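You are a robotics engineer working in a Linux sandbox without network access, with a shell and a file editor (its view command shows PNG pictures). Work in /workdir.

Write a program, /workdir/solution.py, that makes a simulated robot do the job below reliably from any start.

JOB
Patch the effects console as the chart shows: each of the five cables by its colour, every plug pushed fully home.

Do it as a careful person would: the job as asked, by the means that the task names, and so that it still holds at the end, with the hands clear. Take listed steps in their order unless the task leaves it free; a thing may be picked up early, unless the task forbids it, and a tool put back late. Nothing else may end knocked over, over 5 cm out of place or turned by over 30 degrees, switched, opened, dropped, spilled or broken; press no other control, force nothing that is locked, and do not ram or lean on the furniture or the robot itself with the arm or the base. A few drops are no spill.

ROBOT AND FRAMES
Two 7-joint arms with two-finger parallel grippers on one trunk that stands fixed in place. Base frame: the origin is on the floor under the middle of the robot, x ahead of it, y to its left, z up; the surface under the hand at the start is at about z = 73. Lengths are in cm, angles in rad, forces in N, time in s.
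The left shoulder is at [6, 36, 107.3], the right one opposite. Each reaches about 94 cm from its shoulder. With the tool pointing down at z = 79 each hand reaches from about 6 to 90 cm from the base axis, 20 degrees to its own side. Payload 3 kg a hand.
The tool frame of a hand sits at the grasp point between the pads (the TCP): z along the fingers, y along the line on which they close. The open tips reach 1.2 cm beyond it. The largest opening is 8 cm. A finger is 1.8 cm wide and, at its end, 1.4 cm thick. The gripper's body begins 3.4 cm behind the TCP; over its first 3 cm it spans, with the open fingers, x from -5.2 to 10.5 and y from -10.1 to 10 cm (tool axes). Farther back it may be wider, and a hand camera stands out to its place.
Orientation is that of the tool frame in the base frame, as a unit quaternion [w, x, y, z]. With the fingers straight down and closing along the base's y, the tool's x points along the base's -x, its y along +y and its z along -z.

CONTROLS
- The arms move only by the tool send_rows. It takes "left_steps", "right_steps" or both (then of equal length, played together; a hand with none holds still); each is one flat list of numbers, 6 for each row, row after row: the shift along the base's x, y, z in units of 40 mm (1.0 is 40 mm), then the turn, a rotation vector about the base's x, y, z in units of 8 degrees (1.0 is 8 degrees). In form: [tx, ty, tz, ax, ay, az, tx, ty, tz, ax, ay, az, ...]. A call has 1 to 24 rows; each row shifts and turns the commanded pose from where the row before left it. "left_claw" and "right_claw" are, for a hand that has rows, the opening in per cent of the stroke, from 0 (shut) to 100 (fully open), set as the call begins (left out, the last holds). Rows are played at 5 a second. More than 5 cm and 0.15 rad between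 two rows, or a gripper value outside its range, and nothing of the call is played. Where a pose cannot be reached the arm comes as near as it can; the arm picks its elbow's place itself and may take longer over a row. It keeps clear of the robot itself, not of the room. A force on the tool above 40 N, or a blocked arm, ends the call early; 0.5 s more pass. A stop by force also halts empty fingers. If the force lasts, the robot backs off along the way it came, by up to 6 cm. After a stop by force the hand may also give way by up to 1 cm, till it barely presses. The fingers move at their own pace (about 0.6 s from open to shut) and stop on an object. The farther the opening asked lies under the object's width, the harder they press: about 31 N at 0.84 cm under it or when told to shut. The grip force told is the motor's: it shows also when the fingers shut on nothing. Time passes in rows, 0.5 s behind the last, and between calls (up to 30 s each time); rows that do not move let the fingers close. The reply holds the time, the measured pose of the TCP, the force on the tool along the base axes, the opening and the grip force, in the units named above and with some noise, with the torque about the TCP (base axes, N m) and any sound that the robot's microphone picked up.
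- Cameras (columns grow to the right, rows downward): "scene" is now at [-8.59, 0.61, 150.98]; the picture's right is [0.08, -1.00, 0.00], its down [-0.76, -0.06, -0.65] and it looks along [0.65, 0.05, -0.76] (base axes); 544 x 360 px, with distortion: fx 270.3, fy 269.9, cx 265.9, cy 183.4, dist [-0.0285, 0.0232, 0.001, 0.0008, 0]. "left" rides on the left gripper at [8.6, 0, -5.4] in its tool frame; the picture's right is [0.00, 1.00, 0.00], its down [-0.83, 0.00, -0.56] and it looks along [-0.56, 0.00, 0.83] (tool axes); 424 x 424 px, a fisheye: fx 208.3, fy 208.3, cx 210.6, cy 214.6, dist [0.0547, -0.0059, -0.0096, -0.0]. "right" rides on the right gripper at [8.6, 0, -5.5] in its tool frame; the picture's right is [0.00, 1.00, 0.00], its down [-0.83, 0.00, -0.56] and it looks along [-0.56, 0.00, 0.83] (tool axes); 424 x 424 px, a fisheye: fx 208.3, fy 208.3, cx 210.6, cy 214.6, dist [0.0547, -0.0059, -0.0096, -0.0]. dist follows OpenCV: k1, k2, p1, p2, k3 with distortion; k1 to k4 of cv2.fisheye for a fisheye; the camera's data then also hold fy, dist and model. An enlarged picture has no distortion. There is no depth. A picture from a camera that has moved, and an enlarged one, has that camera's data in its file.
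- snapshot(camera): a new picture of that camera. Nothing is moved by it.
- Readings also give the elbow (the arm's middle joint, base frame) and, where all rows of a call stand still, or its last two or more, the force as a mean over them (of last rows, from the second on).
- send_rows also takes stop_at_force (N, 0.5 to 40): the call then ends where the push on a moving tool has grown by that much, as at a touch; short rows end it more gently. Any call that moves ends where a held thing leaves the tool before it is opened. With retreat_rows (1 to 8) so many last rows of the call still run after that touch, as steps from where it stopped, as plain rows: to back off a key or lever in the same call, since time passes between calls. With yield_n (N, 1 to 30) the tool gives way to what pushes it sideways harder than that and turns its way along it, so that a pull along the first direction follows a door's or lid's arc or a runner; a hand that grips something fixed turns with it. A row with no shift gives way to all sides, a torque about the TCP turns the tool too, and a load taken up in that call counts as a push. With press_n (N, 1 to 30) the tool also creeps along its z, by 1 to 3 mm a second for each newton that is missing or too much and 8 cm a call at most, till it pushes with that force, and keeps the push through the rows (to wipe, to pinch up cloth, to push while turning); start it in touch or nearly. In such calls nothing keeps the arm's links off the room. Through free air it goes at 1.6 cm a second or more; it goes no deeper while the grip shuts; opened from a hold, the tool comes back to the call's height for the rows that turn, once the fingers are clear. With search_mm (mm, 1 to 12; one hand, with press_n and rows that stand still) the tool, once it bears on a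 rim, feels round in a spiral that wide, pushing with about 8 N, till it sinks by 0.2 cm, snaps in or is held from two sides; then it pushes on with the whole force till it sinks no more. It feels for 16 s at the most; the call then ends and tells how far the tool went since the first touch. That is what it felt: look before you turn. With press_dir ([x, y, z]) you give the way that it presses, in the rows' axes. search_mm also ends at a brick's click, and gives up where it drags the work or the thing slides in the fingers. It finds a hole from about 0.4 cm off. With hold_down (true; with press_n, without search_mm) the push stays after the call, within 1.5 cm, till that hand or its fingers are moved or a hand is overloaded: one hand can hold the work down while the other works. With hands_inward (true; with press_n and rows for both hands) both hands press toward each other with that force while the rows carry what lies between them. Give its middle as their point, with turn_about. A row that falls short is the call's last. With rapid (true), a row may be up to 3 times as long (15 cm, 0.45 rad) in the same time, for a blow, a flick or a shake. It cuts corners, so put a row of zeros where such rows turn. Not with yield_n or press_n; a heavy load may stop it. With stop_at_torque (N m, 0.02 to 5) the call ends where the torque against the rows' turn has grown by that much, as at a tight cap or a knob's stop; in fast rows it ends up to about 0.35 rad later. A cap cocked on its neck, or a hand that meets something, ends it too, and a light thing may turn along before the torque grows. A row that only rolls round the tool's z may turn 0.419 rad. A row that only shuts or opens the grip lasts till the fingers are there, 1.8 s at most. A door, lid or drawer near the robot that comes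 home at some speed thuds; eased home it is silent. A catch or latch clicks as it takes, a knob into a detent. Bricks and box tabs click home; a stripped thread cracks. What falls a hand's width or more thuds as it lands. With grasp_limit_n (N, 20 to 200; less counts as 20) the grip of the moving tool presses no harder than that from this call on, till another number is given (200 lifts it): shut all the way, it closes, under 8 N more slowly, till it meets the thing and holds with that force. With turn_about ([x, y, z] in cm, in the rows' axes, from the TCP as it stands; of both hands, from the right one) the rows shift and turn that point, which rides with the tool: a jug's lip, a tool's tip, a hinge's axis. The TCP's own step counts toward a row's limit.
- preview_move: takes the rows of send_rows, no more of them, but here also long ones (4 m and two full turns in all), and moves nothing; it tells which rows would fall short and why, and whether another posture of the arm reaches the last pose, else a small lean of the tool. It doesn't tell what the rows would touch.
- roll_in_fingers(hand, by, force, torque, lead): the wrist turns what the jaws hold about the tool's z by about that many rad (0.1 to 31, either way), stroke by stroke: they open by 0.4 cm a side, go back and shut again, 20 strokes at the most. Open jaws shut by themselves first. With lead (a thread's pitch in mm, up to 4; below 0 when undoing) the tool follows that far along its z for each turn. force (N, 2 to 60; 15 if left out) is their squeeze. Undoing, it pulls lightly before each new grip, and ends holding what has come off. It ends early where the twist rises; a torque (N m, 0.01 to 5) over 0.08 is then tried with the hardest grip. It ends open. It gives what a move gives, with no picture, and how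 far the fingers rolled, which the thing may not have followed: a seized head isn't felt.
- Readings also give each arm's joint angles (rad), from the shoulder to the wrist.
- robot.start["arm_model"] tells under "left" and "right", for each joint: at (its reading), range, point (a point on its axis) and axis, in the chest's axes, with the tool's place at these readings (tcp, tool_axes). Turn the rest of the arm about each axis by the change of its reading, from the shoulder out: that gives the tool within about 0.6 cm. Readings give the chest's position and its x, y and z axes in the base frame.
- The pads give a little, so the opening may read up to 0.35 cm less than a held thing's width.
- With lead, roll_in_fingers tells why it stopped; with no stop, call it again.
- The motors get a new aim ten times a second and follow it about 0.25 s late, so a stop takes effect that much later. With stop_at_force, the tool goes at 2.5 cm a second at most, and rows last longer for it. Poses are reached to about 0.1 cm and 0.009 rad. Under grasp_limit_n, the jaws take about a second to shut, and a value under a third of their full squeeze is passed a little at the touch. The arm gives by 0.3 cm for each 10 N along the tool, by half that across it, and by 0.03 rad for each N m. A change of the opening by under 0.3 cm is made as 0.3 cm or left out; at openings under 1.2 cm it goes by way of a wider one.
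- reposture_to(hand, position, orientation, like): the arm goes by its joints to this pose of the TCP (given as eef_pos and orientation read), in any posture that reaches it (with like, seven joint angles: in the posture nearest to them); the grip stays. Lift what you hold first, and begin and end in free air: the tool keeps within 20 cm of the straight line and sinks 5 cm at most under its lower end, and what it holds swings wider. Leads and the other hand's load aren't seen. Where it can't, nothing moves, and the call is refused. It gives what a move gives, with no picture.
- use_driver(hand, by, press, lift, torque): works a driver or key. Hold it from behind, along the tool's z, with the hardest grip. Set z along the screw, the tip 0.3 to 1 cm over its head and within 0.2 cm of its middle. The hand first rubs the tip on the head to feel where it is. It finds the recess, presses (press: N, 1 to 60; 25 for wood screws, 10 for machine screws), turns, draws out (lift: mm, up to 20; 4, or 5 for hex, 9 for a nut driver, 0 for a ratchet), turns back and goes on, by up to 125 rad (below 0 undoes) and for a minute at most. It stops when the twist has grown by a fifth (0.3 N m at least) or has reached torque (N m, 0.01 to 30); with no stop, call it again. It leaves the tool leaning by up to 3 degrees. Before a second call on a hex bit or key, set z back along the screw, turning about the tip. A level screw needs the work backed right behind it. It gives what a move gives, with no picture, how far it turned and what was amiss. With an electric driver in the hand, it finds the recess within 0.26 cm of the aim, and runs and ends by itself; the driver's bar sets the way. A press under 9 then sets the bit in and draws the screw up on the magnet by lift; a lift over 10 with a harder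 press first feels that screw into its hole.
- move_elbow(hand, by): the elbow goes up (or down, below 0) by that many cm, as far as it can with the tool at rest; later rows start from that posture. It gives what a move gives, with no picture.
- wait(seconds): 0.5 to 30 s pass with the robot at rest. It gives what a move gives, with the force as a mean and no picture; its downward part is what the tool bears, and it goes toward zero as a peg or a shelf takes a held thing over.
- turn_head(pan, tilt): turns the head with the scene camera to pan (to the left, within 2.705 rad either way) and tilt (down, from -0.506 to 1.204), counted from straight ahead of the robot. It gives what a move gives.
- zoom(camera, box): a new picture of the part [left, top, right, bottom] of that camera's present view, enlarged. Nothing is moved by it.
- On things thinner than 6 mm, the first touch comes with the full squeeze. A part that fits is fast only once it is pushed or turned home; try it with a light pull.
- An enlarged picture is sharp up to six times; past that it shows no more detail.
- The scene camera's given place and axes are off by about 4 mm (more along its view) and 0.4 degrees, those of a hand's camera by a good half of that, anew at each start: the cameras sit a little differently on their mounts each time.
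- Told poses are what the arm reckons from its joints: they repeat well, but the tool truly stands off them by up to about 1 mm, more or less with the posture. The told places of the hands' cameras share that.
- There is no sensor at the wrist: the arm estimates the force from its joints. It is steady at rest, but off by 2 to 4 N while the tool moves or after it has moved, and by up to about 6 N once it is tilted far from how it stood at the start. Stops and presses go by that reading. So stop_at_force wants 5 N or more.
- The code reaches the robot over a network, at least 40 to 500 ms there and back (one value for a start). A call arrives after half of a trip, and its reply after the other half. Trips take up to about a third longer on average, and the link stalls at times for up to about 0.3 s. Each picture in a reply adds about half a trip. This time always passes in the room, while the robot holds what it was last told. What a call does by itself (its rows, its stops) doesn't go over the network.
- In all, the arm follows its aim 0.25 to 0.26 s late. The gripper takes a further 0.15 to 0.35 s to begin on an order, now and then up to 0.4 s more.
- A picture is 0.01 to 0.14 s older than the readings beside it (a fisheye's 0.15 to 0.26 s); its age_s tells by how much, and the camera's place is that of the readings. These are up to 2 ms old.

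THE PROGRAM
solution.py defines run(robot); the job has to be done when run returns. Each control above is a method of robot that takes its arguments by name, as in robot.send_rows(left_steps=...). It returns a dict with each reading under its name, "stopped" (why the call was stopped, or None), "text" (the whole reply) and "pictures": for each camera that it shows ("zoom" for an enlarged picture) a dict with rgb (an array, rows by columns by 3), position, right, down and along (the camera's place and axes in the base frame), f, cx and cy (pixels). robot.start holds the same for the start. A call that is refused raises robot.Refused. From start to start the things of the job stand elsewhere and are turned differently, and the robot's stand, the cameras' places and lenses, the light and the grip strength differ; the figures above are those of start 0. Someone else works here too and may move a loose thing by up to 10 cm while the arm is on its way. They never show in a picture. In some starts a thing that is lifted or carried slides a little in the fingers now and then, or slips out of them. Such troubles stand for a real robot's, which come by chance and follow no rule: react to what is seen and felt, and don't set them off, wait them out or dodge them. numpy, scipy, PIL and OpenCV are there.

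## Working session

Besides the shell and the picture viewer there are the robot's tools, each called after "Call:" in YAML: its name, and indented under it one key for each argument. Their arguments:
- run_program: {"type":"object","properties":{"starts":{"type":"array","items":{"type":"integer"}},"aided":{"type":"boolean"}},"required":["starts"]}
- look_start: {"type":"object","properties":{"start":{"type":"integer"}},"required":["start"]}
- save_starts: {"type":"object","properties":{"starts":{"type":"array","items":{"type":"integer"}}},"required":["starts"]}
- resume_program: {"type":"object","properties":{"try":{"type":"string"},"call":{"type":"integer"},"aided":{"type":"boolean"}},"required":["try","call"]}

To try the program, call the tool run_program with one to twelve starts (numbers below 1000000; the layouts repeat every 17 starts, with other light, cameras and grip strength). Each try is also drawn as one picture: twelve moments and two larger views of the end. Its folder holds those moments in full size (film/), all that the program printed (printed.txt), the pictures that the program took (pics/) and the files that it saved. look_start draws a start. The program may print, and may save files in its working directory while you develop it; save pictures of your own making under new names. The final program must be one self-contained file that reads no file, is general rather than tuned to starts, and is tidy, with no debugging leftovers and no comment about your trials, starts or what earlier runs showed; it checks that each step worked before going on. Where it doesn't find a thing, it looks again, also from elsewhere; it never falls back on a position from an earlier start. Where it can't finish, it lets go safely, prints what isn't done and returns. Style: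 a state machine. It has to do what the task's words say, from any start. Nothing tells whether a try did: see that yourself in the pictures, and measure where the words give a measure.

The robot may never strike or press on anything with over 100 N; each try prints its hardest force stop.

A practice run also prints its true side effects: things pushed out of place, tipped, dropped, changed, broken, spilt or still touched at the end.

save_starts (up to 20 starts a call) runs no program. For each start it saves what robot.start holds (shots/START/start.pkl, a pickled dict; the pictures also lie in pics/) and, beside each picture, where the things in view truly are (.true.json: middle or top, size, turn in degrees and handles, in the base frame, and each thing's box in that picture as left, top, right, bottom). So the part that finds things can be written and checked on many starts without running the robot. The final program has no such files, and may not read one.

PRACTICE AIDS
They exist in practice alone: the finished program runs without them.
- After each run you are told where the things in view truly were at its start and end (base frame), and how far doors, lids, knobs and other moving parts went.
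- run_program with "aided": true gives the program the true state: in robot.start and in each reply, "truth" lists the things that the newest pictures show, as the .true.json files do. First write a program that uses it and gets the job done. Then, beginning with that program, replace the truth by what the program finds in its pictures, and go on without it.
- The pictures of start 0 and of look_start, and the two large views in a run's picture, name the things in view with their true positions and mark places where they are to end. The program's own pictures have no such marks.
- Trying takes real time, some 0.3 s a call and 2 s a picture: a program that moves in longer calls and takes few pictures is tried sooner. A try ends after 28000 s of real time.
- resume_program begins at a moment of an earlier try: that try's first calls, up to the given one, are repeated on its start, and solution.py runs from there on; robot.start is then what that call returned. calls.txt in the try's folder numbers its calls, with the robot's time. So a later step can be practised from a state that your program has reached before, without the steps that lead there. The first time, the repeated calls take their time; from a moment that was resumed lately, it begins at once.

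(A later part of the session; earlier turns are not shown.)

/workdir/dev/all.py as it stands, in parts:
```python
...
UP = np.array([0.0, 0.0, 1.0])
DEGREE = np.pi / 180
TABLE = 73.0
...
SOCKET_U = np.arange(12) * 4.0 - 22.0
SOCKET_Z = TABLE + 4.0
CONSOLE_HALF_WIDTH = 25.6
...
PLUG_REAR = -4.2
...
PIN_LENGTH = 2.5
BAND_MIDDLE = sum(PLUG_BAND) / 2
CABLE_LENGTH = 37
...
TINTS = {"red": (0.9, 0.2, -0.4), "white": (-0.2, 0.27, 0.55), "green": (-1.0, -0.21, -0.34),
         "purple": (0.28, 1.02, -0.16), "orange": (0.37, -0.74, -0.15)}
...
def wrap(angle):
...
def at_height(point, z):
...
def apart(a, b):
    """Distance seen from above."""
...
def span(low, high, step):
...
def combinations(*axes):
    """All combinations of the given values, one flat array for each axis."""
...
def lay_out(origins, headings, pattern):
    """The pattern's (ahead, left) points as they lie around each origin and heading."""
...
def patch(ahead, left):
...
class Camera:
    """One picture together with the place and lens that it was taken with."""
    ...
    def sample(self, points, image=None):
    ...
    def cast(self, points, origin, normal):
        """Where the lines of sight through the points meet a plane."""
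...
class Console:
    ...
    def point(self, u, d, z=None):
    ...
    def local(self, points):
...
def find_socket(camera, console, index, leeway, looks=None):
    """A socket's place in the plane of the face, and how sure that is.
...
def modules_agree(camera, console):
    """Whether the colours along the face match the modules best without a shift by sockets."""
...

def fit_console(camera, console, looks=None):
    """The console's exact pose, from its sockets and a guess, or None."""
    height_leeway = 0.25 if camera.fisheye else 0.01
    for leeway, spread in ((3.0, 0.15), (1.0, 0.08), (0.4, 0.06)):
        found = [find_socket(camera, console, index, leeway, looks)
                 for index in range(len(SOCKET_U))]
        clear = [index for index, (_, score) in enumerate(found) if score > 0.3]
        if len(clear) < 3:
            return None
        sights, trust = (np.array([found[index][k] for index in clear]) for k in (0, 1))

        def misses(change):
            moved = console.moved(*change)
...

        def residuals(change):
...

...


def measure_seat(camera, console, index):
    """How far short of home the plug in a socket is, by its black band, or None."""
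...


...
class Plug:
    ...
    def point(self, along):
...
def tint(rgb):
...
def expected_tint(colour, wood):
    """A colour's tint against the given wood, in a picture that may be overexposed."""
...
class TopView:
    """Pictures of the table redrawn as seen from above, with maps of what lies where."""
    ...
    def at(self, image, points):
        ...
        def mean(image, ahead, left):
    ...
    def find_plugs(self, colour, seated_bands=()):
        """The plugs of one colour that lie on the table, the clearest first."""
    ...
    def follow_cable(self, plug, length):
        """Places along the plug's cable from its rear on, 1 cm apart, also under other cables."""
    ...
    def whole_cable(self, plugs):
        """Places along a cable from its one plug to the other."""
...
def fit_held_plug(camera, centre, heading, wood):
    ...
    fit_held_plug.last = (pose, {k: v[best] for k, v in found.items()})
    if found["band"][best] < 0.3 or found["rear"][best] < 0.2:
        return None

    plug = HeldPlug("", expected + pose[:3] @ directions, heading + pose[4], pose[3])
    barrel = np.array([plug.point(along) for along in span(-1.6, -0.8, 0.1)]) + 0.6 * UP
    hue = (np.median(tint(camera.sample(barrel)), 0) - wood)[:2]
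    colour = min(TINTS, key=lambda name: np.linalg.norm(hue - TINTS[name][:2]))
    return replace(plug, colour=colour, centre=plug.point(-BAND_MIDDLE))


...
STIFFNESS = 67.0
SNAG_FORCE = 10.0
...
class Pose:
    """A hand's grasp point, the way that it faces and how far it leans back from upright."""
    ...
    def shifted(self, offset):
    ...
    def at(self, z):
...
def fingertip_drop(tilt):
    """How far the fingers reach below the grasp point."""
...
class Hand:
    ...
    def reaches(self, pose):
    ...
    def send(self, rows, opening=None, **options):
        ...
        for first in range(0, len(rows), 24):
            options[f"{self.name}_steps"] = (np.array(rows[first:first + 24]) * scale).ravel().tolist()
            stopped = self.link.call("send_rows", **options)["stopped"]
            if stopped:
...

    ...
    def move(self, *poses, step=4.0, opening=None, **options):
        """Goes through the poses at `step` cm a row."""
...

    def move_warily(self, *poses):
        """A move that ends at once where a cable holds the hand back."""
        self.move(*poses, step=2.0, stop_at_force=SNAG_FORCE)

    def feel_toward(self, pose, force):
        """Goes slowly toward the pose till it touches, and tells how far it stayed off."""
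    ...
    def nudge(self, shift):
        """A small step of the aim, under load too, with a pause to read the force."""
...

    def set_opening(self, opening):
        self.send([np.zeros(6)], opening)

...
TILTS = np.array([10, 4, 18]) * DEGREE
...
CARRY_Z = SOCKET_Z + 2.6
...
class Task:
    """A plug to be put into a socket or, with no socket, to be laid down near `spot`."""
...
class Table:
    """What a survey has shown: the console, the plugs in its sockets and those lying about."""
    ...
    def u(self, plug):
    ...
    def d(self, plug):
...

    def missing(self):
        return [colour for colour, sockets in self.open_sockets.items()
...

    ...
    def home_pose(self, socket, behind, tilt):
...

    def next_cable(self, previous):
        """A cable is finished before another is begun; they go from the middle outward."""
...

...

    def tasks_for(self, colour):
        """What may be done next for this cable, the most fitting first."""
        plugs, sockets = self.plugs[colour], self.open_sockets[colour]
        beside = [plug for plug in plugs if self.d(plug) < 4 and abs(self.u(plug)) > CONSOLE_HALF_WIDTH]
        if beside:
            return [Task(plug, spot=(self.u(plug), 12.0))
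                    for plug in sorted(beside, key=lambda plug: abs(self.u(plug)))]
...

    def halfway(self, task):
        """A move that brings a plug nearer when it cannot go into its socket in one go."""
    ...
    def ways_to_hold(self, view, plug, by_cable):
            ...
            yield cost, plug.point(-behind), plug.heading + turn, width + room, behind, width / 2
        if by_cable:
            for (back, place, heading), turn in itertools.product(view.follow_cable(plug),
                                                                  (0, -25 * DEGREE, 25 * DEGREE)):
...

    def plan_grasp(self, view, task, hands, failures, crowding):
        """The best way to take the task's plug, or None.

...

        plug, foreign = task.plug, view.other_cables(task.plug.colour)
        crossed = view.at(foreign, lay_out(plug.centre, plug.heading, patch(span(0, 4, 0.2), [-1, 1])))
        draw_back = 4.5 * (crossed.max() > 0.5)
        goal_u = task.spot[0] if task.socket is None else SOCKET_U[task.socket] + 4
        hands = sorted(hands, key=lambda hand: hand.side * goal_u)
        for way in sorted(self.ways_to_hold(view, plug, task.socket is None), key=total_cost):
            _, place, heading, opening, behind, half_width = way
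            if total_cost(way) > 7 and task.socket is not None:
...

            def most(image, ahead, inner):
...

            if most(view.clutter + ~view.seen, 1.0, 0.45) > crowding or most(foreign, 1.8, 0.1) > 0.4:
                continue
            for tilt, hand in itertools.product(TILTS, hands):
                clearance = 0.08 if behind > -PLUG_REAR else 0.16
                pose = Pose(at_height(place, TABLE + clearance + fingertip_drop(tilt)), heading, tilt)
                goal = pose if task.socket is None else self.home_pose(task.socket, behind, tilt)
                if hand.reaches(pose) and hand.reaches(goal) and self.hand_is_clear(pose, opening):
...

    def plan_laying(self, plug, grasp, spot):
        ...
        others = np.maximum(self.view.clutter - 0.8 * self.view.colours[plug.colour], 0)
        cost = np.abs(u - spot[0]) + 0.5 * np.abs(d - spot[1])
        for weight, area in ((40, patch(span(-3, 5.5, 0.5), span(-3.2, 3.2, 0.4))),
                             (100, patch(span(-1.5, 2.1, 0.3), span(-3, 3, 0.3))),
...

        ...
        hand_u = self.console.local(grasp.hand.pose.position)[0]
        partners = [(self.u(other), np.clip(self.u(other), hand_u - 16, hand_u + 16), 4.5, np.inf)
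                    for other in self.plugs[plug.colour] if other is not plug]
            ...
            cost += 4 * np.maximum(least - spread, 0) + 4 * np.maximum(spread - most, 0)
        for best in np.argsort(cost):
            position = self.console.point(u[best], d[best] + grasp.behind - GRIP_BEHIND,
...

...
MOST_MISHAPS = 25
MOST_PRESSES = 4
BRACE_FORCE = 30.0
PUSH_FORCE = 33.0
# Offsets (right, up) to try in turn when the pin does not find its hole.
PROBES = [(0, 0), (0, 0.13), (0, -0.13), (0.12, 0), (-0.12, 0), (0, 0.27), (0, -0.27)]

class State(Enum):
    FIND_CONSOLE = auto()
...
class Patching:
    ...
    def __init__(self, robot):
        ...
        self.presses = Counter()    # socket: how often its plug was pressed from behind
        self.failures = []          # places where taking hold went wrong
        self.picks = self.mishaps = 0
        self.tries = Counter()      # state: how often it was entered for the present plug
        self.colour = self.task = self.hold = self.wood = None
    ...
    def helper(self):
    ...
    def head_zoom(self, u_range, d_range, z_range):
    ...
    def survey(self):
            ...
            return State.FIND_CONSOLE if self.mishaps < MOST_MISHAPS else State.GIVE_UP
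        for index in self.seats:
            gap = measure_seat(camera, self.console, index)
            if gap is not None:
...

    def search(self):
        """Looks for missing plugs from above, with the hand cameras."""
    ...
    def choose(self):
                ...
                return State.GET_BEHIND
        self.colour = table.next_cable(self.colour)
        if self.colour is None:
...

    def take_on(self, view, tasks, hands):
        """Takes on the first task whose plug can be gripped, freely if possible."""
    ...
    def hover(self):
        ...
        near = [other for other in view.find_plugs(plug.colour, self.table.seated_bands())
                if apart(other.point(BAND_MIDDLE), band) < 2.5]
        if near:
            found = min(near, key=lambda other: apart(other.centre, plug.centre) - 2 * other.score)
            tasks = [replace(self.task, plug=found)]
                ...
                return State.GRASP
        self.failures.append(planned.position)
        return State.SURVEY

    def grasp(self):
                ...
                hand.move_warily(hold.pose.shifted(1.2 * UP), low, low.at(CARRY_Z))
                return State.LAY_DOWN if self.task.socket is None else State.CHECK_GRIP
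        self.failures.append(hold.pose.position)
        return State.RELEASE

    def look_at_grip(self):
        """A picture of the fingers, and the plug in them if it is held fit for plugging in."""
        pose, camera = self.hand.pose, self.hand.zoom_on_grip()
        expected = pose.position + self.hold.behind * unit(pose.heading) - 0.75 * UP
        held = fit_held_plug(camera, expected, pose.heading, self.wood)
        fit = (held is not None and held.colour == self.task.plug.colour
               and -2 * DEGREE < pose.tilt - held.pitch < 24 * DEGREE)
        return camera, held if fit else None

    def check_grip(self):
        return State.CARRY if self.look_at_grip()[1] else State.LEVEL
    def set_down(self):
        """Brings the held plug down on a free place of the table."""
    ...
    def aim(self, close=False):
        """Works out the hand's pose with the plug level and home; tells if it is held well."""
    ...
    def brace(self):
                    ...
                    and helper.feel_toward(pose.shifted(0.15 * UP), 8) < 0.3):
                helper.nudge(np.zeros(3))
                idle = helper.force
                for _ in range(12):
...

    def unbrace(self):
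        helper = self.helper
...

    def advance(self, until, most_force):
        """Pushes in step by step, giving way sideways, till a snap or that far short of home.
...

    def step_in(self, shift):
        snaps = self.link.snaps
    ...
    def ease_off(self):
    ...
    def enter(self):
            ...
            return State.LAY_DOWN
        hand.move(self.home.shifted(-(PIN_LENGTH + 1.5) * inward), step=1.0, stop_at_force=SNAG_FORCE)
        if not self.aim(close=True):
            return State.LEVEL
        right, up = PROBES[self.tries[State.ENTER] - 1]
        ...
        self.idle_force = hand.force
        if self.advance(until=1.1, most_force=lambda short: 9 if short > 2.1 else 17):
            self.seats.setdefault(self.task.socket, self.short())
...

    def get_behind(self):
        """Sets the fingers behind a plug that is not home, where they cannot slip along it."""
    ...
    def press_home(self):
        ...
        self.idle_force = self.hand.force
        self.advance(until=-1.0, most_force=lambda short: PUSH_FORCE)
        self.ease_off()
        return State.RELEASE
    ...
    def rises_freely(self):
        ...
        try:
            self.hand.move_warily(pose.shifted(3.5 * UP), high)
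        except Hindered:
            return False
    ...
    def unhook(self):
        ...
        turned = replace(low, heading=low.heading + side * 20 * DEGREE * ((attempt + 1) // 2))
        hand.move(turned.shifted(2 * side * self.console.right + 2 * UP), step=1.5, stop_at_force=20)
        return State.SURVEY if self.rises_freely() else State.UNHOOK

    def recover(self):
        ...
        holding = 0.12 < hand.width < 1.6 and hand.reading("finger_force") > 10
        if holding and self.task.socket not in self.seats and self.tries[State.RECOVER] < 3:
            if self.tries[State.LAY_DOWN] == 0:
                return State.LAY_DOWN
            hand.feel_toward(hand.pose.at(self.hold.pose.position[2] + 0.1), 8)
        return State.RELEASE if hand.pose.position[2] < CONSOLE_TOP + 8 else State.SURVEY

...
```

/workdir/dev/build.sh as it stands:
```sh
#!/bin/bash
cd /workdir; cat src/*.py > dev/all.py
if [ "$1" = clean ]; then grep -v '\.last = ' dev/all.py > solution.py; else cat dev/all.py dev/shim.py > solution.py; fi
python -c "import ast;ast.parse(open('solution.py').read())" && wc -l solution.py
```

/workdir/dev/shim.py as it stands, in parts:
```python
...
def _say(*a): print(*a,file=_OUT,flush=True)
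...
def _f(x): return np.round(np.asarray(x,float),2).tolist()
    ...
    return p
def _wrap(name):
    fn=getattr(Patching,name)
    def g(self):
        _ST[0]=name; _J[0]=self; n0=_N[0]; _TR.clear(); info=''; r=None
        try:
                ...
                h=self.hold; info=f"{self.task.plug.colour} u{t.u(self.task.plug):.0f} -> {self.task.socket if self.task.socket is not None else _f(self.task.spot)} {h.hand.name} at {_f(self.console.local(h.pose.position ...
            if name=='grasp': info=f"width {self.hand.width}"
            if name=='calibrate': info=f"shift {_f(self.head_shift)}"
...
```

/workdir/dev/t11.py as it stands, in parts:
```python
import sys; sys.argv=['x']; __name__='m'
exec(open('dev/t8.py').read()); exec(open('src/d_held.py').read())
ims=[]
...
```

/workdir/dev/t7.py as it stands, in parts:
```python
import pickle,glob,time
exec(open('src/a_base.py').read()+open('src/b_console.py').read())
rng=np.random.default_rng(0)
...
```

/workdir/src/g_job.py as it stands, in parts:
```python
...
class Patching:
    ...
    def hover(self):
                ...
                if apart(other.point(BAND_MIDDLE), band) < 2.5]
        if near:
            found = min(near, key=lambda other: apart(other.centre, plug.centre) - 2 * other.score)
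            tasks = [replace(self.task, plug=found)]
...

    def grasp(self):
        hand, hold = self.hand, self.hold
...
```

```bash
cd /workdir; for r in 017_start8 017_start1 017_start2; do python dev/notes.py $r -t | grep -E "brace ->" | head -4 | cut -c1-400; done; for s in 0 1 2 3 5 8 10 11; do python dev/notes.py 017_start$s -t 2>/dev/null| grep -B1 -E "brace -> EXC" | cut -c1-400; done;  python dev/notes.py 017_start2 -t | grep -E "(enter|push) ->" | head -6 | cut -c1-500; python dev/notes.py 017_start2 | grep survey | tail -2 | cut -c1-300
```

```text
87-103 t233 brace -> ENTER helper [-8.0, -2.28] [-0.6, 2.3, 25.8] <81.94|-0,-1> <81.72|-0,-1> <81.66|-2,3> <81.66|-3,6> <81.66|-5,11> <81.66|-4,14> <81.66|-3,18> <81.66|-3,19> <81.66|-5,23> <81.66|-2,24> <81.67|0,24> <81.67|0,24> <81.67|-1,26>
162-178 t357 brace -> ENTER helper [-19.93, -2.28] [-0.3, 1.3, 28.4] <81.94|0,1> <81.70|-0,1> <81.67|-1,4> <81.67|-4,9> <81.67|-2,12> <81.67|-5,17> <81.67|-3,20> <81.67|-3,21> <81.68|-1,24> <81.68|-2,26> <81.68|0,27> <81.68|0,27> <81.68|-0,28>
264-280 t554 brace -> ENTER helper [-0.02, -2.29] [-0.9, -5.4, 26.2] <81.99|-1,0> <81.74|1,1> <81.60|0,2> <81.60|-2,7> <81.60|-3,11> <81.60|-2,15> <81.60|-3,18> <81.60|-4,21> <81.60|-2,22> <81.60|-2,24> <81.60|-0,25> <81.60|-1,26> <81.60|-1,26>
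326-342 t660 brace -> ENTER helper [12.0, -2.31] [-0.7, -3.7, 27.2] <82.08|-0,1> <81.80|-1,1> <81.63|-1,1> <81.63|-2,6> <81.63|-4,10> <81.63|-3,13> <81.63|-5,18> <81.63|-4,20> <81.63|-4,22> <81.63|-3,25> <81.63|-3,26> <81.63|0,26> <81.63|-1,27>
56-72 t153 brace -> ENTER helper [-8.0, -2.34] [1.5, 5.1, 29.0] <81.97|1,1> <81.70|1,1> <81.69|-0,5> <81.69|-3,11> <81.69|-1,14> <81.69|-3,20> <81.69|-2,23> <81.69|-2,25> <81.69|-0,26> <81.69|-1,28> <81.69|2,27> <81.69|1,29> <81.69|2,29>
117-123 t239 brace -> EXC helper [-19.96, -2.3] [-1.5, 1.2, -1.4] <82.00|-0,-0> <81.77|-1,-0> <81.72|-2,-1>
145-161 t310 brace -> ENTER helper [-20.0, -2.31] [1.1, 5.2, 27.2] <81.94|-0,-1> <81.71|0,-1> <81.68|-1,2> <81.68|-3,9> <81.68|-2,12> <81.68|-4,18> <81.68|-3,21> <81.68|-3,23> <81.68|-0,24> <81.68|-0,24> <81.68|-1,26> <81.68|2,25> <81.68|1,27>
211-227 t415 brace -> ENTER helper [12.01, -2.25] [0.6, -6.4, 28.8] <81.86|-0,2> <81.70|-0,1> <81.67|-1,4> <81.67|-3,10> <81.67|-2,13> <81.67|-3,18> <81.67|-5,21> <81.67|-2,23> <81.67|-3,25> <81.68|-1,26> <81.68|-2,28> <81.68|1,29> <81.68|1,29>
85-101 t225 brace -> ENTER helper [-7.99, -2.25] [2.8, 5.3, 26.8] <81.98|1,1> <81.74|1,1> <81.57|1,1> <81.57|0,5> <81.57|-2,10> <81.57|-3,14> <81.57|-2,18> <81.57|-3,22> <81.57|-1,23> <81.57|-2,26> <81.57|1,26> <81.57|0,28> <81.57|3,27>
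145-161 t326 brace -> ENTER helper [-19.98, -2.22] [1.3, 4.7, 29.2] <81.98|1,1> <81.70|0,1> <81.56|2,3> <81.56|-0,8> <81.56|-1,13> <81.56|-1,17> <81.56|-1,21> <81.56|-2,23> <81.56|0,24> <81.56|-1,26> <81.57|2,27> <81.57|2,27> <81.57|1,29>
254-270 t528 brace -> ENTER helper [12.03, -2.25] [2.3, -3.9, 26.4] <81.97|0,-1> <81.68|-1,0> <81.60|-0,3> <81.60|-2,8> <81.60|-3,12> <81.60|-2,17> <81.60|-3,20> <81.60|-1,22> <81.60|-2,24> <81.60|0,25> <81.60|0,25> <81.60|-1,27> <81.60|2,26>
315-331 t630 brace -> ENTER helper [-0.07, -2.3] [2.9, -3.3, 27.5] <81.99|-0,-1> <81.76|-0,-1> <81.60|-1,2> <81.60|-2,8> <81.60|-3,12> <81.60|-2,17> <81.60|-4,20> <81.60|-4,22> <81.60|-1,23> <81.60|-1,25> <81.60|1,24> <81.60|1,26> <81.61|3,28>
stop 123 row 2 (left hand): LIMIT at 40 N   [-1.5, 1.2, -1.4] [2.4, -1.6, -0.7]
117-123 t239 brace -> EXC helper [-19.96, -2.3] [-1.5, 1.2, -1.4] <82.00|-0,-0> <81.77|-1,-0> <81.72|-2,-1>
102-114 t243 enter -> PUSH  [-2.99,-0.05,-0.01|1,0,-0] [-2.78,-0.02,0.05|-1,-1,-0] [-2.50,-0.00,0.04|-1,-1,0] [-2.23,-0.05,0.04|-1,-0,1] [-2.02,-0.01,0.03|-0,-1,0] [-1.79,-0.04,0.01|1,0,0] [-1.64,-0.04,0.02|6,1,2] [-1.35,-0.02,0.04|5,0,-0] [-1.14,-0.03,0.04|5,-1,-1] [-0.99,-0.03,0.04|9,0,1]
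115-126 t260 push -> RELEASE helper [-7.99, -2.25] [3.3, 5.1, 26.6] [-0.95,-0.04,0.04|11,0,2] [-0.94,-0.04,0.04|12,1,2] [-0.87,-0.03,0.04|15,0,3] [-0.83,-0.02,0.03|16,0,3] [-0.69,-0.02,0.04|15,0,1] [-0.57,-0.03,0.04|16,0,2] [-0.43,-0.03,0.01|16,0,2] [-0.36,-0.01,0.01|18,1,2] [-0.25,-0.03,0.03|16,1,0] [-0.16,-0.02,0.01|16,1,-0] [-0.04,-0.02,0.04|15,1,-1] [-0.03,-0.01,0.03|9,-0,-3]
162-177 t349 enter -> ENTER  [-3.01,0.02,0.04|-1,0,-0] [-2.73,0.01,0.02|1,0,0] [-2.55,0.05,0.02|2,0,-0] [-2.26,-0.04,0.04|2,-0,-0] [-2.05,-0.04,-0.00|3,-1,1] [-1.88,-0.02,-0.00|5,-2,0] [-1.79,-0.05,0.02|10,0,1] [-1.77,-0.05,0.01|11,1,2] [-1.74,-0.05,-0.00|14,1,3] [-1.73,-0.04,-0.02|16,1,4] [-1.69,-0.03,-0.02|18,1,3] [-1.69,-0.03,-0.03|9,-1,-0] [-2.65,0.06,0.11|-1,-1,-0]
178-190 t366 enter -> PUSH  [-2.95,0.03,0.18|0,-1,0] [-2.70,-0.02,0.15|0,0,-1] [-2.48,0.02,0.10|0,1,-0] [-2.25,-0.06,0.10|1,1,-2] [-1.94,-0.05,0.09|2,0,-2] [-1.81,-0.06,0.09|4,-0,0] [-1.66,-0.06,0.12|8,1,2] [-1.48,-0.06,0.10|6,0,0] [-1.30,-0.05,0.11|7,0,-1] [-1.10,-0.07,0.10|9,1,0]
191-204 t385 push -> RELEASE helper [-19.97, -2.21] [1.5, 4.2, 28.6] [-1.06,-0.06,0.10|11,0,1] [-1.02,-0.06,0.12|14,1,2] [-0.97,-0.05,0.12|16,1,3] [-0.92,-0.08,0.07|18,2,2] [-0.91,-0.08,0.07|20,2,3] [-0.87,-0.07,0.07|22,2,3] [-0.84,-0.04,0.10|24,1,2] [-0.66,-0.07,0.10|22,1,0] [-0.58,-0.03,0.09|21,-1,-1] [-0.41,-0.04,0.07|19,1,-1] [-0.40,-0.04,0.06|20,-0,-1] [-0.24,-0.04,0.08|20,-1,-1] [-0.08,-0.05,0.08|18,-1,1] [-0.08,-0.05,0.08|12,-1,-3]
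271-282 t546 enter -> PUSH  [-2.98,0.04,-0.05|0,2,3] [-2.77,-0.07,0.02|-1,-1,-3] [-2.48,-0.03,0.01|-0,-1,-2] [-2.23,0.01,0.03|-0,-1,-3] [-1.96,0.03,0.04|-0,1,-3] [-1.73,0.02,0.06|1,1,-4] [-1.62,0.02,0.04|2,1,-4] [-1.30,0.01,0.07|2,-0,-3] [-1.08,0.04,0.05|4,-0,-3]
708-712 t1294 survey -> CHOOSE con [66.25, -11.62] 1.5 seats 0:-0.05 1:-0.02 3:0.01 4:-0.08 5:-0.08 6:-0.05 7:0.04 8:0.04 9:0.01 | o(28,16,-71,0.85)
771-775 t1404 survey -> CHOOSE con [66.26, -11.61] 1.5 seats 0:-0.08 1:-0.02 3:0.04 4:-0.08 5:-0.08 6:-0.05 7:0.04 8:0.04 9:0.01 10:0.01 |
```

```bash
cd /workdir; cat dev/t23.py dev/t24.py | cut -c1-260
```

```text
import sys,pickle; sys.path.insert(0,'dev')
import all as A
from all import *
from multiprocessing import Pool
cv2.setNumThreads(1)
D=pickle.load(open('/tmp/held.pkl','rb'))
def f(d):
    cam=Camera(d['pic']); exp=d['tcp']+d['behind']*unit(d['heading'])-0.75*UP
    p=A.fit_held_plug(cam,exp,d['heading'],d['wood'])
    return p,A.fit_held_plug.last
if __name__=='__main__':
    R=Pool(4).map(f,D); pickle.dump(R,open('/tmp/heldres.pkl','wb'))
    from collections import defaultdict
    S=defaultdict(list)
    for d,(p,last) in zip(D,R):
        col=d['truth']['name'].split()[0]; tp=d['truth']['tilt']-90
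        if p is None or p.colour!=col or abs(p.pitch/DEGREE-tp)>2.5: print(d['run'],d['n'],col,'true',tp,'tool',round(d['tilt']/DEGREE),None if p is None else (p.colour,round(p.pitch/DEGREE,1)),{k:round(float(v),2) for k,v in last[1].items()})
        if p is not None: S[col].append((p.pitch/DEGREE-tp,last[1]['band'],last[1]['rear']))
    for c,v in S.items(): v=np.array(v); print(c,len(v),v.mean(0).round(2),v.std(0).round(2),v.min(0).round(2))
import sys,pickle; sys.path.insert(0,'dev')
from all import *
from multiprocessing import Pool
cv2.setNumThreads(1)
D=pickle.load(open('/tmp/held.pkl','rb'))
D=[d for k,d in enumerate(D) if k%3==0 or d['truth']['tilt'] not in (89,90,91) or (d['run'],d['n']) in [('009_start10',432),('009_start8',298),('017_start0',149),('017_start0',385),('017_start3',523),('017_start1',650),('017_start3',484),('017_start3',488),('0
def edges(reach,slant):
    def ring(along, radius, angles):
        along, radius, angles = np.broadcast_arrays(along, radius, np.multiply(angles, DEGREE))
        return np.stack([along - BAND_MIDDLE, radius * np.sin(angles), radius * np.cos(angles)], -1)
    def across(along, radius, step):
        arc = span(-50, 50, 12.5)
        return [ring(along - step, radius, arc), ring(along + step, radius, arc)]
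    def outline(alongs, radii):
        sides = np.repeat([-84, 84], len(alongs))
        alongs, radii = np.tile(alongs, 2), np.tile(radii, 2)
        return [ring(alongs, radii - 0.6 * reach, sides), ring(alongs, radii + 0.6 * reach, sides)]
    return {"band": np.hstack([across(PLUG_BAND[0], 0.69, reach*slant), across(PLUG_BAND[1], 0.69, -reach*slant)]),
            "rings": np.hstack([[across(along, 0.31, side * 0.2)[0], across(along, 0.31, 0)[0]] for along in PLUG_RINGS for side in (-1, 1)]),
            "collar": np.array(across(PLUG_COLLAR, 0.67, 1.5 * reach*slant)),
            "rear": np.array(outline([-4.0, -3.75, -3.5, -3.15, -2.95, -2.75], [0.485, 0.545, 0.61, 0.67, 0.67, 0.67])),
            "front": np.array(outline([0.7, 0.9, 1.1, 2.7, 3.0, 3.3], [0.67] * 3 + [0.31] * 3))}
def fit(d,V):
    camera=Camera(d['pic']); heading=d['heading']; centre=d['tcp']+d['behind']*unit(heading)-0.75*UP
    colours = np.log(blur(camera.rgb, 0.8) + 8); value = colours.max(-1)
    expected = centre + BAND_MIDDLE * unit(heading)
    sight = (expected - camera.position) / np.linalg.norm(expected - camera.position)
    directions = np.array([unit(heading), unit(heading + np.pi / 2), sight])
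    def contrasts(poses, reach):
        turns = Rotation.from_euler("yz", poses[:, 3:] * [-1, 1] + [0, heading]).as_matrix()
        bands = expected + poses[:, :3] @ directions
        found = {}
        for name, pairs in edges(reach,V['slant']).items():
            points = bands[:, None, None] + np.einsum("nij,pkj->npki", turns, pairs)
            if name in ("band", "rings"): step = -np.diff(camera.sample(points, value), axis=1)[:, 0]
            else: step = np.linalg.norm(np.diff(camera.sample(points, colours), axis=1)[:, 0], axis=-1)
            found[name] = np.tanh(step / {'rings':0.4,'band':V['bs']}.get(name,V['rs'])).mean(-1)
        return found
    rounds = ((0.14, (1.8, 0.1), (0.56, 0.08), (0, 1), V['p0'], (0, 1)),
              (0.09, (0.2, 0.05), (0.05, 0.05), (1.0, 0.125), (30, 1.5), (0, 1)),
              (0.05, (0.04, 0.02), (0.04, 0.02), (0.2, 0.1), (2, 1), (2, 1)),
              (0.04, (0.02, 0.01), (0.01, 0.01), (0.12, 0.04), (1.2, 0.4), (0.5, 0.5)))
    pose = np.zeros(5)
    for reach, *grids in rounds:
        steps = np.stack(combinations(*[span(-limit, limit, step) for limit, step in grids]), 1)
        poses = pose + steps * [1, 1, 1, DEGREE, DEGREE]
        found = contrasts(poses, reach)
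        scores = (2 * found["band"] + V['wr']*found["rear"] + 0.7 * found["collar"] + 0.5 * found["front"] + 0.6 * found["rings"] - V['wd'] * poses[:, 2] ** 2 - V['wp'] * np.abs(poses[:, 3]))
        best = scores.argmax(); pose = poses[best]
    plug = HeldPlug("", expected + pose[:3] @ directions, heading + pose[4], pose[3])
    boot=np.array([plug.point(a) for a in span(-1.6,-0.8,0.1)])[:,None]+np.array([0.6*UP]+[0.45*UP+s*0.4*directions[1] for s in(-1,1)])
    return pose[3]/DEGREE,pose[2],{k:float(v[best]) for k,v in found.items()},np.median(tint(camera.sample(boot)).reshape(-1,3),0)-d['wood']
VS=eval(sys.argv[1])
base=dict(slant=1,bs=1.2,rs=1.2,p0=(0,1),wr=1,wd=0.1,wp=0.3)
def job(a): return fit(D[a[0]],a[1])
if __name__=='__main__':
  with Pool(2) as pool:
    for v in VS:
        R=pool.map(job,[(k,{**base,**v}) for k in range(len(D))])
        tp=np.array([d['truth']['tilt']-90 for d in D]); e=np.array([r[0] for r in R])-tp; band=np.array([r[2]['band'] for r in R]); rear=np.array([r[2]['rear'] for r in R])
        lv=np.abs(tp)<5
        print(v,len(D),'level: sd %.2f mean %.2f n>2.5 %d band min %.2f rear min %.2f'%(e[lv].std(),e[lv].mean(),(np.abs(e[lv])>2.5).sum(),band[lv].min(),rear[lv].min()),[f"{D[k]['n']}:{e[k]:.0f}/{band[k]:.2f}" for k in np.flatnonzero(lv&(np.abs(e)>2.5))])
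        print('   pitched',' '.join(f"{tp[k]}:{e[k]:.0f}/{band[k]:.2f}" for k in np.flatnonzero(~lv)))
        pickle.dump([(d['truth']['name'].split()[0],r[3]) for d,r in zip(D,R)],open('/tmp/hue.pkl','wb'))
```

```bash
cd /workdir; python - <<'EOF'
def edit(p,*pairs):
    s=open(p).read()
    for a,b in pairs:
        if isinstance(a,tuple):
            i=s.index(a[0]); j=s.index(a[1],i); s=s[:i]+b+s[j:]
        else:
            assert s.count(a)==1,(p,a,s.count(a)); s=s.replace(a,b)
    open(p,'w').write(s)

edit('src/b_console.py',
(('def fit_console(','def measure_seat('),'''def fit_console(camera, guess, looks=None):
    """The console's exact pose, from its sockets and a guess, or None.

    A hand's camera may see few sockets, so the guess then counts for more.
    """
    doubts = np.array([0.25, 0.5 * DEGREE, 0.25] if camera.fisheye else [10, 3 * DEGREE, 0.01])
    console = guess
    for leeway, spread in ((3.0, 0.15), (1.0, 0.08), (0.4, 0.06)):
        found = [find_socket(camera, console, index, leeway, looks)
                 for index in range(len(SOCKET_U))]
        clear = [index for index, (_, score) in enumerate(found) if score > 0.3]
        if len(clear) < 3:
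            return None
        sights, trust = (np.array([found[index][k] for index in clear]) for k in (0, 1))

        def misses(change):
            moved = console.moved(*change)
            return camera.cast(sights, moved.origin, moved.inward) - moved.socket(clear)

        def residuals(change):
            moved = console.moved(*change)
            strays = [guess.local(moved.point(np.mean(SOCKET_U[clear]), 0))[1],
                      moved.heading - guess.heading, moved.origin[2] - SOCKET_Z]
            return np.r_[(misses(change) * trust[:, None] / spread).ravel(), strays / doubts]

        change = optimize.least_squares(residuals, np.zeros(4), loss="cauchy",
                                        x_scale=[1, 1, 0.05, 1]).x
        agreeing = np.linalg.norm(misses(change), axis=1) < 0.2
        console = console.moved(*change)
    fit_console.last = (agreeing.sum(), len(clear), np.round(trust, 2))
    return console if agreeing.sum() >= 3 and modules_agree(camera, console) else None


'''))

edit('src/d_held.py',
('''                step = np.linalg.norm(np.diff(camera.sample(points, colours), axis=1)[:, 0], axis=-1)
            found[name] = np.tanh(step / (0.4 if name == "rings" else 1.2)).mean(-1)
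''','''                step = np.diff(camera.sample(points, colours), axis=1)[:, 0]
                step = np.linalg.norm(step, axis=-1)
            found[name] = np.tanh(step / {"rings": 0.4, "band": 1.2}.get(name, 0.6)).mean(-1)
'''),
('found["band"][best] < 0.3 or found["rear"][best] < 0.2','found["band"][best] < 0.28 or found["rear"][best] < 0.15'),
(('    barrel = np.array(','    return replace(plug'),'''    boot = np.array([plug.point(along) + up * UP + left * directions[1]
                     for along in span(-1.6, -0.8, 0.1)
                     for up, left in ((0.6, 0), (0.45, -0.4), (0.45, 0.4))])
    own = np.median(tint(camera.sample(boot)), 0) - wood
    colour = min(TINTS, key=lambda name: np.linalg.norm((own - expected_tint(name, wood))[:2]))
'''))

edit('src/e_arm.py',
('''    def move_warily(self, *poses):
        """A move that ends at once where a cable holds the hand back."""
        self.move(*poses, step=2.0, stop_at_force=SNAG_FORCE)
''','''    def move_warily(self, *poses, opening=None):
        """A move that ends at once where a cable holds the hand back."""
        self.move(*poses, step=2.0, opening=opening, stop_at_force=SNAG_FORCE)
'''),
('''            options[f"{self.name}_steps"] = (np.array(rows[first:first + 24]) * scale).ravel().tolist()
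''','''            steps = np.array(rows[first:first + 24]) * scale
            options[f"{self.name}_steps"] = steps.ravel().tolist()
'''))

edit('src/f_plan.py',
('''    def missing(self):''','''    def middle(self, colour):
        return np.mean([self.u(plug) for plug in self.plugs[colour]])

    def missing(self):'''),
(('    def next_cable(','    def tasks_for('),'''    def waiting_cables(self, previous):
        """In their turn: one is finished before another is begun, from the middle outward."""
        return sorted((colour for colour, plugs in self.plugs.items() if plugs), key=lambda colour: (
            colour in self.missing(), len(self.open_sockets[colour]), colour != previous,
            abs(self.middle(colour))))

    def tasks_to_clear(self, plugs, side, limit):
        """The next move, if any, toward having these plugs beyond a limit, still in their order."""
        tasks = []
        for plug in sorted(plugs, key=lambda plug: side * self.u(plug)):
            if self.d(plug) > 2 and side * self.u(plug) < limit:
                tasks = [Task(plug, spot=(side * (limit + 2), np.clip(self.d(plug), 12, 16)))]
                limit += 6.5
        return tasks

    def tasks_to_untangle(self):
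        """The next move, if any, toward parting two loose cables that are wound together."""
        loose = sorted((colour for colour, plugs in self.plugs.items() if len(plugs) == 2),
                       key=self.middle)
        paths = {colour: self.view.whole_cable(self.plugs[colour]) for colour in loose}
        for left, right in itertools.combinations(loose, 2):
            twist = self.view.twist(left, right, paths)
            inner = self.plugs[left][1], self.plugs[right][0]
            crossed_over = self.u(inner[0]) > self.u(inner[1])
            if twist != 0 and twist % 2 == crossed_over:
                side = np.sign(twist)
                mover, other = sorted(inner, key=lambda plug: side * self.u(plug))
                edge = side * self.u(other)
                beyond = [plug for plugs in self.plugs.values() for plug in plugs
                          if side * self.u(plug) > edge]
                return (self.tasks_to_clear(beyond, side, edge + 4.5 + 5.5 * min(abs(twist), 2))
                        or [Task(mover, spot=(side * (edge + 5.5), np.clip(self.d(other), 12, 16)))])
        return []

    def tasks_to_make_room(self, colour):
        """Moves for other plugs that lie where this cable is to hang."""
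        tasks = []
        for side, socket in zip((-1, 1), self.chart[colour]):
            others = [plug for other, plugs in self.plugs.items() for plug in plugs
                      if side * (self.middle(other) - self.middle(colour)) > 0]
            tasks += self.tasks_to_clear(others, side, side * SOCKET_U[socket] + 6.0)
        return tasks

'''),
('''        beside = [plug for plug in plugs if self.d(plug) < 4 and abs(self.u(plug)) > CONSOLE_HALF_WIDTH]
''','''        beside = [plug for plug in plugs
                  if self.d(plug) < 4 and abs(self.u(plug)) > CONSOLE_HALF_WIDTH]
'''),
(('        if by_cable:\n','    def plan_grasp('),'''        if not by_cable:
            return
        path = view.follow_cable(plug, 13)
        for back, turn in itertools.product(range(1, 12), (0, -25 * DEGREE, 25 * DEGREE)):
            x, y, _ = path[back - 1] - path[back + 1]
            if view.at(view.colours[plug.colour], path[back - 1:back + 2]).min() > 0.5:
                width = 0.5 / np.cos(turn) + 1.8 * abs(np.tan(turn))
                cost = 6 + 0.4 * abs(back - 2) + 4 * abs(turn)
                yield (cost, path[back], np.arctan2(y, x) + turn, width + 1.4, back - PLUG_REAR,
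                       width / 2)

'''),
('''        crossed = view.at(foreign, lay_out(plug.centre, plug.heading, patch(span(0, 4, 0.2), [-1, 1])))
        draw_back = 4.5 * (crossed.max() > 0.5)
''','''        beside_pin = lay_out(plug.centre, plug.heading, patch(span(0, 4, 0.2), [-1, 1]))
        draw_back = 4.5 * (view.at(foreign, beside_pin).max() > 0.5)
'''),
('''            if most(view.clutter + ~view.seen, 1.0, 0.45) > crowding or most(foreign, 1.8, 0.1) > 0.4:
''','''            if most(in_the_way, 1.0, 0.45) > crowding or most(foreign, 1.8, 0.1) > 0.4:
'''),
('''        hands = sorted(hands, key=lambda hand: hand.side * goal_u)
''','''        hands = sorted(hands, key=lambda hand: hand.side * goal_u)
        in_the_way = view.clutter + ~view.seen
'''),
('''                pose = Pose(at_height(place, TABLE + clearance + fingertip_drop(tilt)), heading, tilt)
''','''                pose = Pose(place, heading, tilt).at(TABLE + clearance + fingertip_drop(tilt))
'''),
('''        cost = np.abs(u - spot[0]) + 0.5 * np.abs(d - spot[1])
''','''        shortfall = (spot[0] - u) * np.sign(round(spot[0] - self.u(plug)))
        cost = np.abs(u - spot[0]) + 2 * np.maximum(shortfall - 1, 0) + 0.5 * np.abs(d - spot[1])
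'''),
(('        partners = [(self.u(other)','        for best in np.argsort(cost):'),'''        partners = [(self.u(other), np.clip(self.u(other), hand_u - 16, hand_u + 16), 4.5)
                    for other in self.plugs[plug.colour] if other is not plug]
        for index in set(self.chart[plug.colour]) & set(self.seats):
            partners.append((SOCKET_U[index], SOCKET_U[index], 6.0))
            slack = (CABLE_LENGTH - 7 - max(grasp.behind, -PLUG_REAR)
                     - np.hypot(u - SOCKET_U[index], d + grasp.behind - 5))
            cost += 20 * np.maximum(-slack, 0)
        for was_at, is_at, least in partners:
            cost += 4 * np.maximum(least - (u - is_at) * np.sign(self.u(plug) - was_at), 0)
'''))

edit('src/g_job.py',
('''MOST_PRESSES = 4
''','''MOST_PRESSES = 4
MOST_UNTANGLING = 14
'''),
(('# Offsets (right, up) to try','class State('),'''ON_THE_RIM = 2.1        # a pin that is held up farther than this from home has missed its hole
# Offsets (right, up) of the aim, in turn. The first allows for the hand's sag as it pushes.
PROBES = [(0, 0.07), (0, 0.2), (0, -0.07), (0.12, 0.07), (-0.12, 0.07), (0, 0.33), (0, -0.2)]
# Steps (right, up) that free a pin that is wedged in its hole.
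WIGGLES = 0.15 * np.array([(0, 1), (0, 1), (0, -2), (0, -1), (0, -1), (0, 2),
                           (1, 0), (1, 0), (-2, 0), (-1, 0), (-1, 0), (2, 0)])


'''),
('self.picks = self.mishaps = 0','self.picks = self.mishaps = self.untangling = 0'),
(('        for index in self.seats:\n            gap = measure_seat','    def search('),'''        for index in list(self.seats):
            gap = measure_seat(camera, self.console, index)
            if gap is not None:
                self.seats[index] = gap
            elif find_socket(camera, self.console, index, 0.3)[1] > 0.55:
                del self.seats[index]
                self.snapped.discard(index)
        self.table = self.table_from([self.head_zoom(u_range, (-6, 33), (TABLE,))
                                      for u_range in ((-52, 2), (-2, 52))])
        return State.SEARCH if self.table.missing() else State.CHOOSE

    def table_from(self, cameras):
        return Table(TopView(cameras, self.console, (-56, 56), (-12, 38)), self.chart, self.seats)

'''),
(('        self.colour = table.next_cable(','    def take_on('),'''        begun = any(len(plugs) == 1 == len(table.open_sockets[colour])
                    for colour, plugs in table.plugs.items())
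        if not begun and self.untangling < MOST_UNTANGLING:
            if self.take_on(table.view, table.tasks_to_untangle(), self.hands):
                self.untangling += 1
                return State.HOVER
        for self.colour in table.waiting_cables(self.colour):
            tasks = table.tasks_for(self.colour)
            tasks += [table.halfway(task) for task in tasks if task.socket is not None]
            if len(table.open_sockets[self.colour]) == 2:
                tasks = table.tasks_to_make_room(self.colour) + tasks
            if self.take_on(table.view, tasks, self.hands):
                return State.HOVER
        return State.GIVE_UP

'''),
('''                if apart(other.point(BAND_MIDDLE), band) < 2.5]
''','''                if apart(other.point(BAND_MIDDLE), band) < 2.5
                and abs(wrap(other.heading - plug.heading)) < 60 * DEGREE]
'''),
('''        self.failures.append(planned.position)
        return State.SURVEY
''','''        # Where only the head camera makes the plug out, and does so again, that has to do.
        again = any(apart(band, place) < 0.7 for place in self.doubted)
        self.doubted.append(band)
        return State.GRASP if again else State.SURVEY
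'''),
('''        self.failures = []          # places where taking hold went wrong
''','''        self.failures = []          # places where taking hold went wrong
        self.doubted = []           # places where a hand's camera did not confirm a plug
'''),
('''        fit = (held is not None and held.colour == self.task.plug.colour
               and -2 * DEGREE < pose.tilt - held.pitch < 24 * DEGREE)
        return camera, held if fit else None
''','''        fit = (held is not None and held.colour == self.task.plug.colour
               and -2 * DEGREE < pose.tilt - held.pitch < 24 * DEGREE
               and (abs(held.pitch) < 5 * DEGREE or self.tries[State.LEVEL] > 0))
        return camera, held if fit else None
'''),
('''            return State.LAY_DOWN
        self.set_down()
        self.hand.move_warily(self.hand.pose.at(CARRY_Z))
''','''            return State.LAY_DOWN
        tilt = min(TILTS)
        if self.hand.reaches(self.table.home_pose(self.task.socket, self.hold.behind, tilt)):
            pose = replace(self.hold.pose, tilt=tilt).at(TABLE + fingertip_drop(tilt))
            self.hold = replace(self.hold, pose=pose)
        self.set_down()
        self.hand.move_warily(self.hand.pose.at(CARRY_Z))
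'''),
(('                helper.nudge(np.zeros(3))\n                idle','    def unbrace('),'''                if any(helper.bear_down(BRACE_FORCE, inward) for _ in range(2)):
                    break
            helper.move(near, step=1.0)
        return State.PRESS_HOME if self.task.plug is None else State.ENTER

'''),
(('    def advance(','    def step_in('),'''    def advance(self, until, most_force, wiggles, line=None):
        """Pushes in step by step till a snap or that far short of home; tells if it got there.

        The hand keeps to the line through the given place until the pin is in its hole, and
        gives way sideways from then on. Where the force allowed is not enough, it wiggles.
        """
        hand, inward, wiggles = self.hand, self.target.inward, list(wiggles)
        for _ in range(80):
            force = hand.force - self.idle_force
            push, short = -force @ inward, self.short()
            if self.task.socket in self.snapped or short < until:
                return True
            if (push > 9 and short > ON_THE_RIM) or (push > most_force and not wiggles):
                break
            if push > most_force:
                right, up = wiggles.pop(0)
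                self.step_in(right * self.target.right + up * UP)
                continue
            if line is not None and push < 4 and short > 1.8:
                sideways = 0.4 * (line - hand.pose.position)
            else:
                sideways = 0.01 * np.clip(force - 0.15 * push * UP + push * inward, -6, 6)
            step = 0.25 if push < 7 and short > 1.0 else 0.12 if push < 22 else 0.07
            self.step_in(sideways + (step - sideways @ inward) * inward)
        return False

'''),
(('        hand.move(self.home.shifted(-(PIN_LENGTH + 1.5) * inward), step=1.0','        if not self.aim(close=True)'),'''        hand.move(self.home.shifted(-(PIN_LENGTH + 1.5) * inward), step=1.0,
                  stop_at_force=SNAG_FORCE)
'''),
(('        if self.advance(until=1.1,','    def get_behind('),'''        self.advance(1.1, 15, WIGGLES, line=start.position)
        if self.short() < ON_THE_RIM:
            self.seats.setdefault(self.task.socket, self.short())
            return State.PUSH
        self.ease_off()
        hand.nudge(-(PIN_LENGTH + 0.5 - self.short()) * inward)
        return State.ENTER

    def push(self):
        self.advance(1.1, 23, WIGGLES)
        self.advance(-0.6, PUSH_FORCE, WIGGLES[:6] / 3)
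        self.ease_off()
        return State.RELEASE

'''),
('''        self.advance(until=-1.0, most_force=lambda short: PUSH_FORCE)
''','''        self.advance(-1.0, PUSH_FORCE, WIGGLES[:6] / 3)
'''),
('''            self.hand.move_warily(pose.shifted(3.5 * UP), high)
''','''            self.hand.move_warily(pose.shifted(2 * UP))
            self.hand.move_warily(pose.shifted(3.5 * UP), high, opening=max(self.hand.width, 3.6))
'''),
('''        hand.move(turned.shifted(2 * side * self.console.right + 2 * UP), step=1.5, stop_at_force=20)
''','''        hand.move(turned.shifted(2 * side * self.console.right + 2 * UP), step=1.5,
                  stop_at_force=20)
'''),
('''            hand.feel_toward(hand.pose.at(self.hold.pose.position[2] + 0.1), 8)
''','''            back = self.hold.pose.shifted(0.1 * UP)
            if self.tries[State.RECOVER] < 3:
                hand.move(hand.pose.at(CARRY_Z), back.at(CARRY_Z), back.shifted(3 * UP), step=2.0,
                          stop_at_force=1.5 * SNAG_FORCE)
            hand.feel_toward(hand.pose.at(back.position[2]), 8)
'''),
('self.task.socket not in self.seats and self.tries[State.RECOVER] < 3:','self.task.socket not in self.seats and self.tries[State.RECOVER] < 4:'),
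)
edit('src/e_arm.py',
('''    def set_opening(''','''    def bear_down(self, force, ahead):
        """Presses on what lies just below, without pulling at it; tells whether that went well."""
        try:
            self.nudge(np.zeros(3))
            idle = self.force
            for _ in range(12):
                pull, load = (self.force - idle) @ ahead, (self.force - idle)[2]
                if load > force - 3:
                    break
                down = min(0.18 if load < 3 else 0.35, 2 * (force - load) / STIFFNESS)
                self.nudge(-down * UP - 0.5 * (0.2 * load - pull) / STIFFNESS * ahead)
        except Hindered:
            return False
        return True

    def set_opening('''))
edit('dev/shim.py',
("            if name=='grasp':","""            if name=='survey' and self.seats and t is not None:
                info+=' HEX '+' '.join(f"{k}{'*' if k in self.seats else ''}:{find_socket(_CAM[0],self.console,k,0.3)[1]:.2f}" for k in range(12)) if len(self.seats) in (5,10) else ''
            if name=='choose' and self.untangling>u0: info='UNTANGLE '+info
            if name=='grasp':"""),
("info=''; r=None","info=''; r=None; u0=self.untangling"),
("def _wrap(name):","""_ms=measure_seat; _CAM=[None]
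def measure_seat(camera,console,index):
    g=_ms(camera,console,index); _CAM[0]=camera
    if g is None: _say('      noseat',_N[0],index,_f(measure_seat.last),_f(find_socket(camera,console,index,0.3)[1]))
    return g
def _wrap(name):"""))
EOF
bash dev/build.sh; python -m pyflakes dev/all.py 2>/dev/null; awk 'length>100{print FILENAME":"FNR}' src/*.py
cat > dev/t28.py <<'EOF'
import sys,time; sys.path.insert(0,'dev')
from t25 import *
import all as A
class R: start={}
class L: robot=R; readings={}
for s in sys.argv[1:]:
    run=f'021_start{s}'; con,cams,e=survey(run)
    t=Table(TopView(cams,con,(-56,56),(-12,38)),e['chart'],e['seats'])
    print(s,[(k.plug.colour,round(t.u(k.plug)),np.round(k.spot)) for k in t.tasks_to_untangle()],t.waiting_cables(None))
    for x in runlog.load(run):
        if 'pic' in x and x['kind'] in('left','right') and x['state']!='calibrate':
            cam=Camera(x['pic']); tcp=np.array(x['st'][x['kind']+'_eef_pos']); u,d=con.local(tcp)
            v=TopView([cam],con,(u-16,u+16),(d-16,d+16)); out=[]
            for c,P in t.plugs.items():
                for p in P:
                    if apart(p.centre,tcp)<8:
                        F=[q for q in v.find_plugs(c) if apart(q.point(BAND_MIDDLE),p.point(BAND_MIDDLE))<2.5]
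                        out.append(f"{c[0]}:"+(f"{F[0].score:.2f}/{wrap(F[0].heading-p.heading)/DEGREE:.0f}" if F else 'NONE'))
            print('   ',x['n'],x['kind'],np.round(np.exp(v.wood[2])),*out)
EOF
python dev/t28.py 10 27 0 3 14 2>&1 | tail -50
```

```text
1753 solution.py
src/c_table.py:131
src/f_plan.py:78
src/f_plan.py:107
src/g_job.py:186
10 [] ['purple', 'red', 'green', 'white', 'orange']
    18 left 212.0 w:0.86/1 w:0.83/1
    20 left 213.0 r:0.77/-0 w:0.85/0 w:0.84/1
    22 left 205.0 r:0.80/-0 r:0.80/-1
    24 left 210.0 r:0.81/-1 p:0.87/0 p:0.83/-0
    28 right 123.0 o:0.91/-1 o:0.92/-1
    30 right 109.0 g:0.86/0 g:0.89/0
27 [] ['purple', 'red', 'green', 'white', 'orange']
    18 left 111.0 w:0.91/1 w:0.88/-0
    20 left 110.0 w:0.92/1 w:0.91/0
    22 left 105.0 r:0.89/1 r:0.89/-1
    24 left 104.0 r:0.83/-0 p:0.86/0 p:0.91/-0
    28 right 116.0 o:0.89/0 o:0.88/-1
    30 right 98.0 g:0.83/-1 g:0.86/-0
0 [('orange', 27, array([39., 16.]))] ['purple', 'green', 'red', 'orange', 'white']
    18 left 112.0 w:0.93/0 w:0.90/0
    20 left 111.0 w:0.91/0 w:0.92/1
    22 left 104.0 r:0.91/-1 r:0.94/-0 w:0.84/2
    24 left 92.0 r:0.87/-0 p:0.87/-0 p:0.89/1
    28 right 106.0 o:0.90/0 o:0.92/-0
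    30 right 93.0 g:0.87/1 g:0.90/0
3 [('red', -17, array([-28.,  12.]))] ['purple', 'green', 'red', 'orange', 'white']
    18 left 120.0
    20 left 111.0
    22 left 101.0 r:0.89/1 r:0.87/1
    24 left 95.0 r:0.82/1 p:0.85/0 p:0.88/1
    28 right 128.0 o:0.89/-0 o:0.91/-1
    30 right 109.0 g:0.88/1 g:0.88/-0
14 [('white', -29, array([-40.,  12.]))] ['purple', 'green', 'red', 'orange', 'white']
    18 left 105.0 w:0.91/1 w:0.87/1
    20 left 100.0 r:0.88/-1 w:0.88/1 w:0.88/0
    22 left 91.0 r:0.89/-1 r:0.88/-2 w:0.84/-1
    24 left 84.0 r:0.82/-1 p:0.85/-1 p:0.90/-1
    28 right 131.0 o:0.90/2 o:0.90/-0
    30 right 110.0 g:0.86/-1 g:0.89/1 p:0.86/-0
```

```bash
cd /workdir; cat > dev/ed.py <<'EOF'
def edit(p,*pairs):
    s=open(p).read()
    for a,b in pairs:
        if isinstance(a,tuple):
            i=s.index(a[0]); j=s.index(a[1],i); s=s[:i]+b+s[j:]
        else:
            assert s.count(a)==1,(p,a,s.count(a)); s=s.replace(a,b)
    open(p,'w').write(s)
EOF
python - <<'EOF'
import sys; sys.path.insert(0,'dev')
from ed import edit
edit('src/g_job.py',
(('        if near:\n','    def grasp('),'''        if not near:
            # Where only the head camera makes the plug out, and does so again, that has to do.
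            again = any(apart(band, place) < 0.7 for place in self.doubted)
            self.doubted.append(band)
            return State.GRASP if again else State.SURVEY
        found = min(near, key=lambda other: apart(other.centre, plug.centre) - 2 * other.score)
        tasks = [replace(self.task, plug=found)]
        if self.task.socket is not None:
            tasks.append(self.table.halfway(tasks[0]))
        if not self.take_on(view, tasks, [hand]):
            self.failures.append(planned.position)
            return State.SURVEY
        self.task = replace(self.task, plug=plug)
        return State.GRASP

'''))
EOF
bash dev/build.sh
```

```text
1755 solution.py
```

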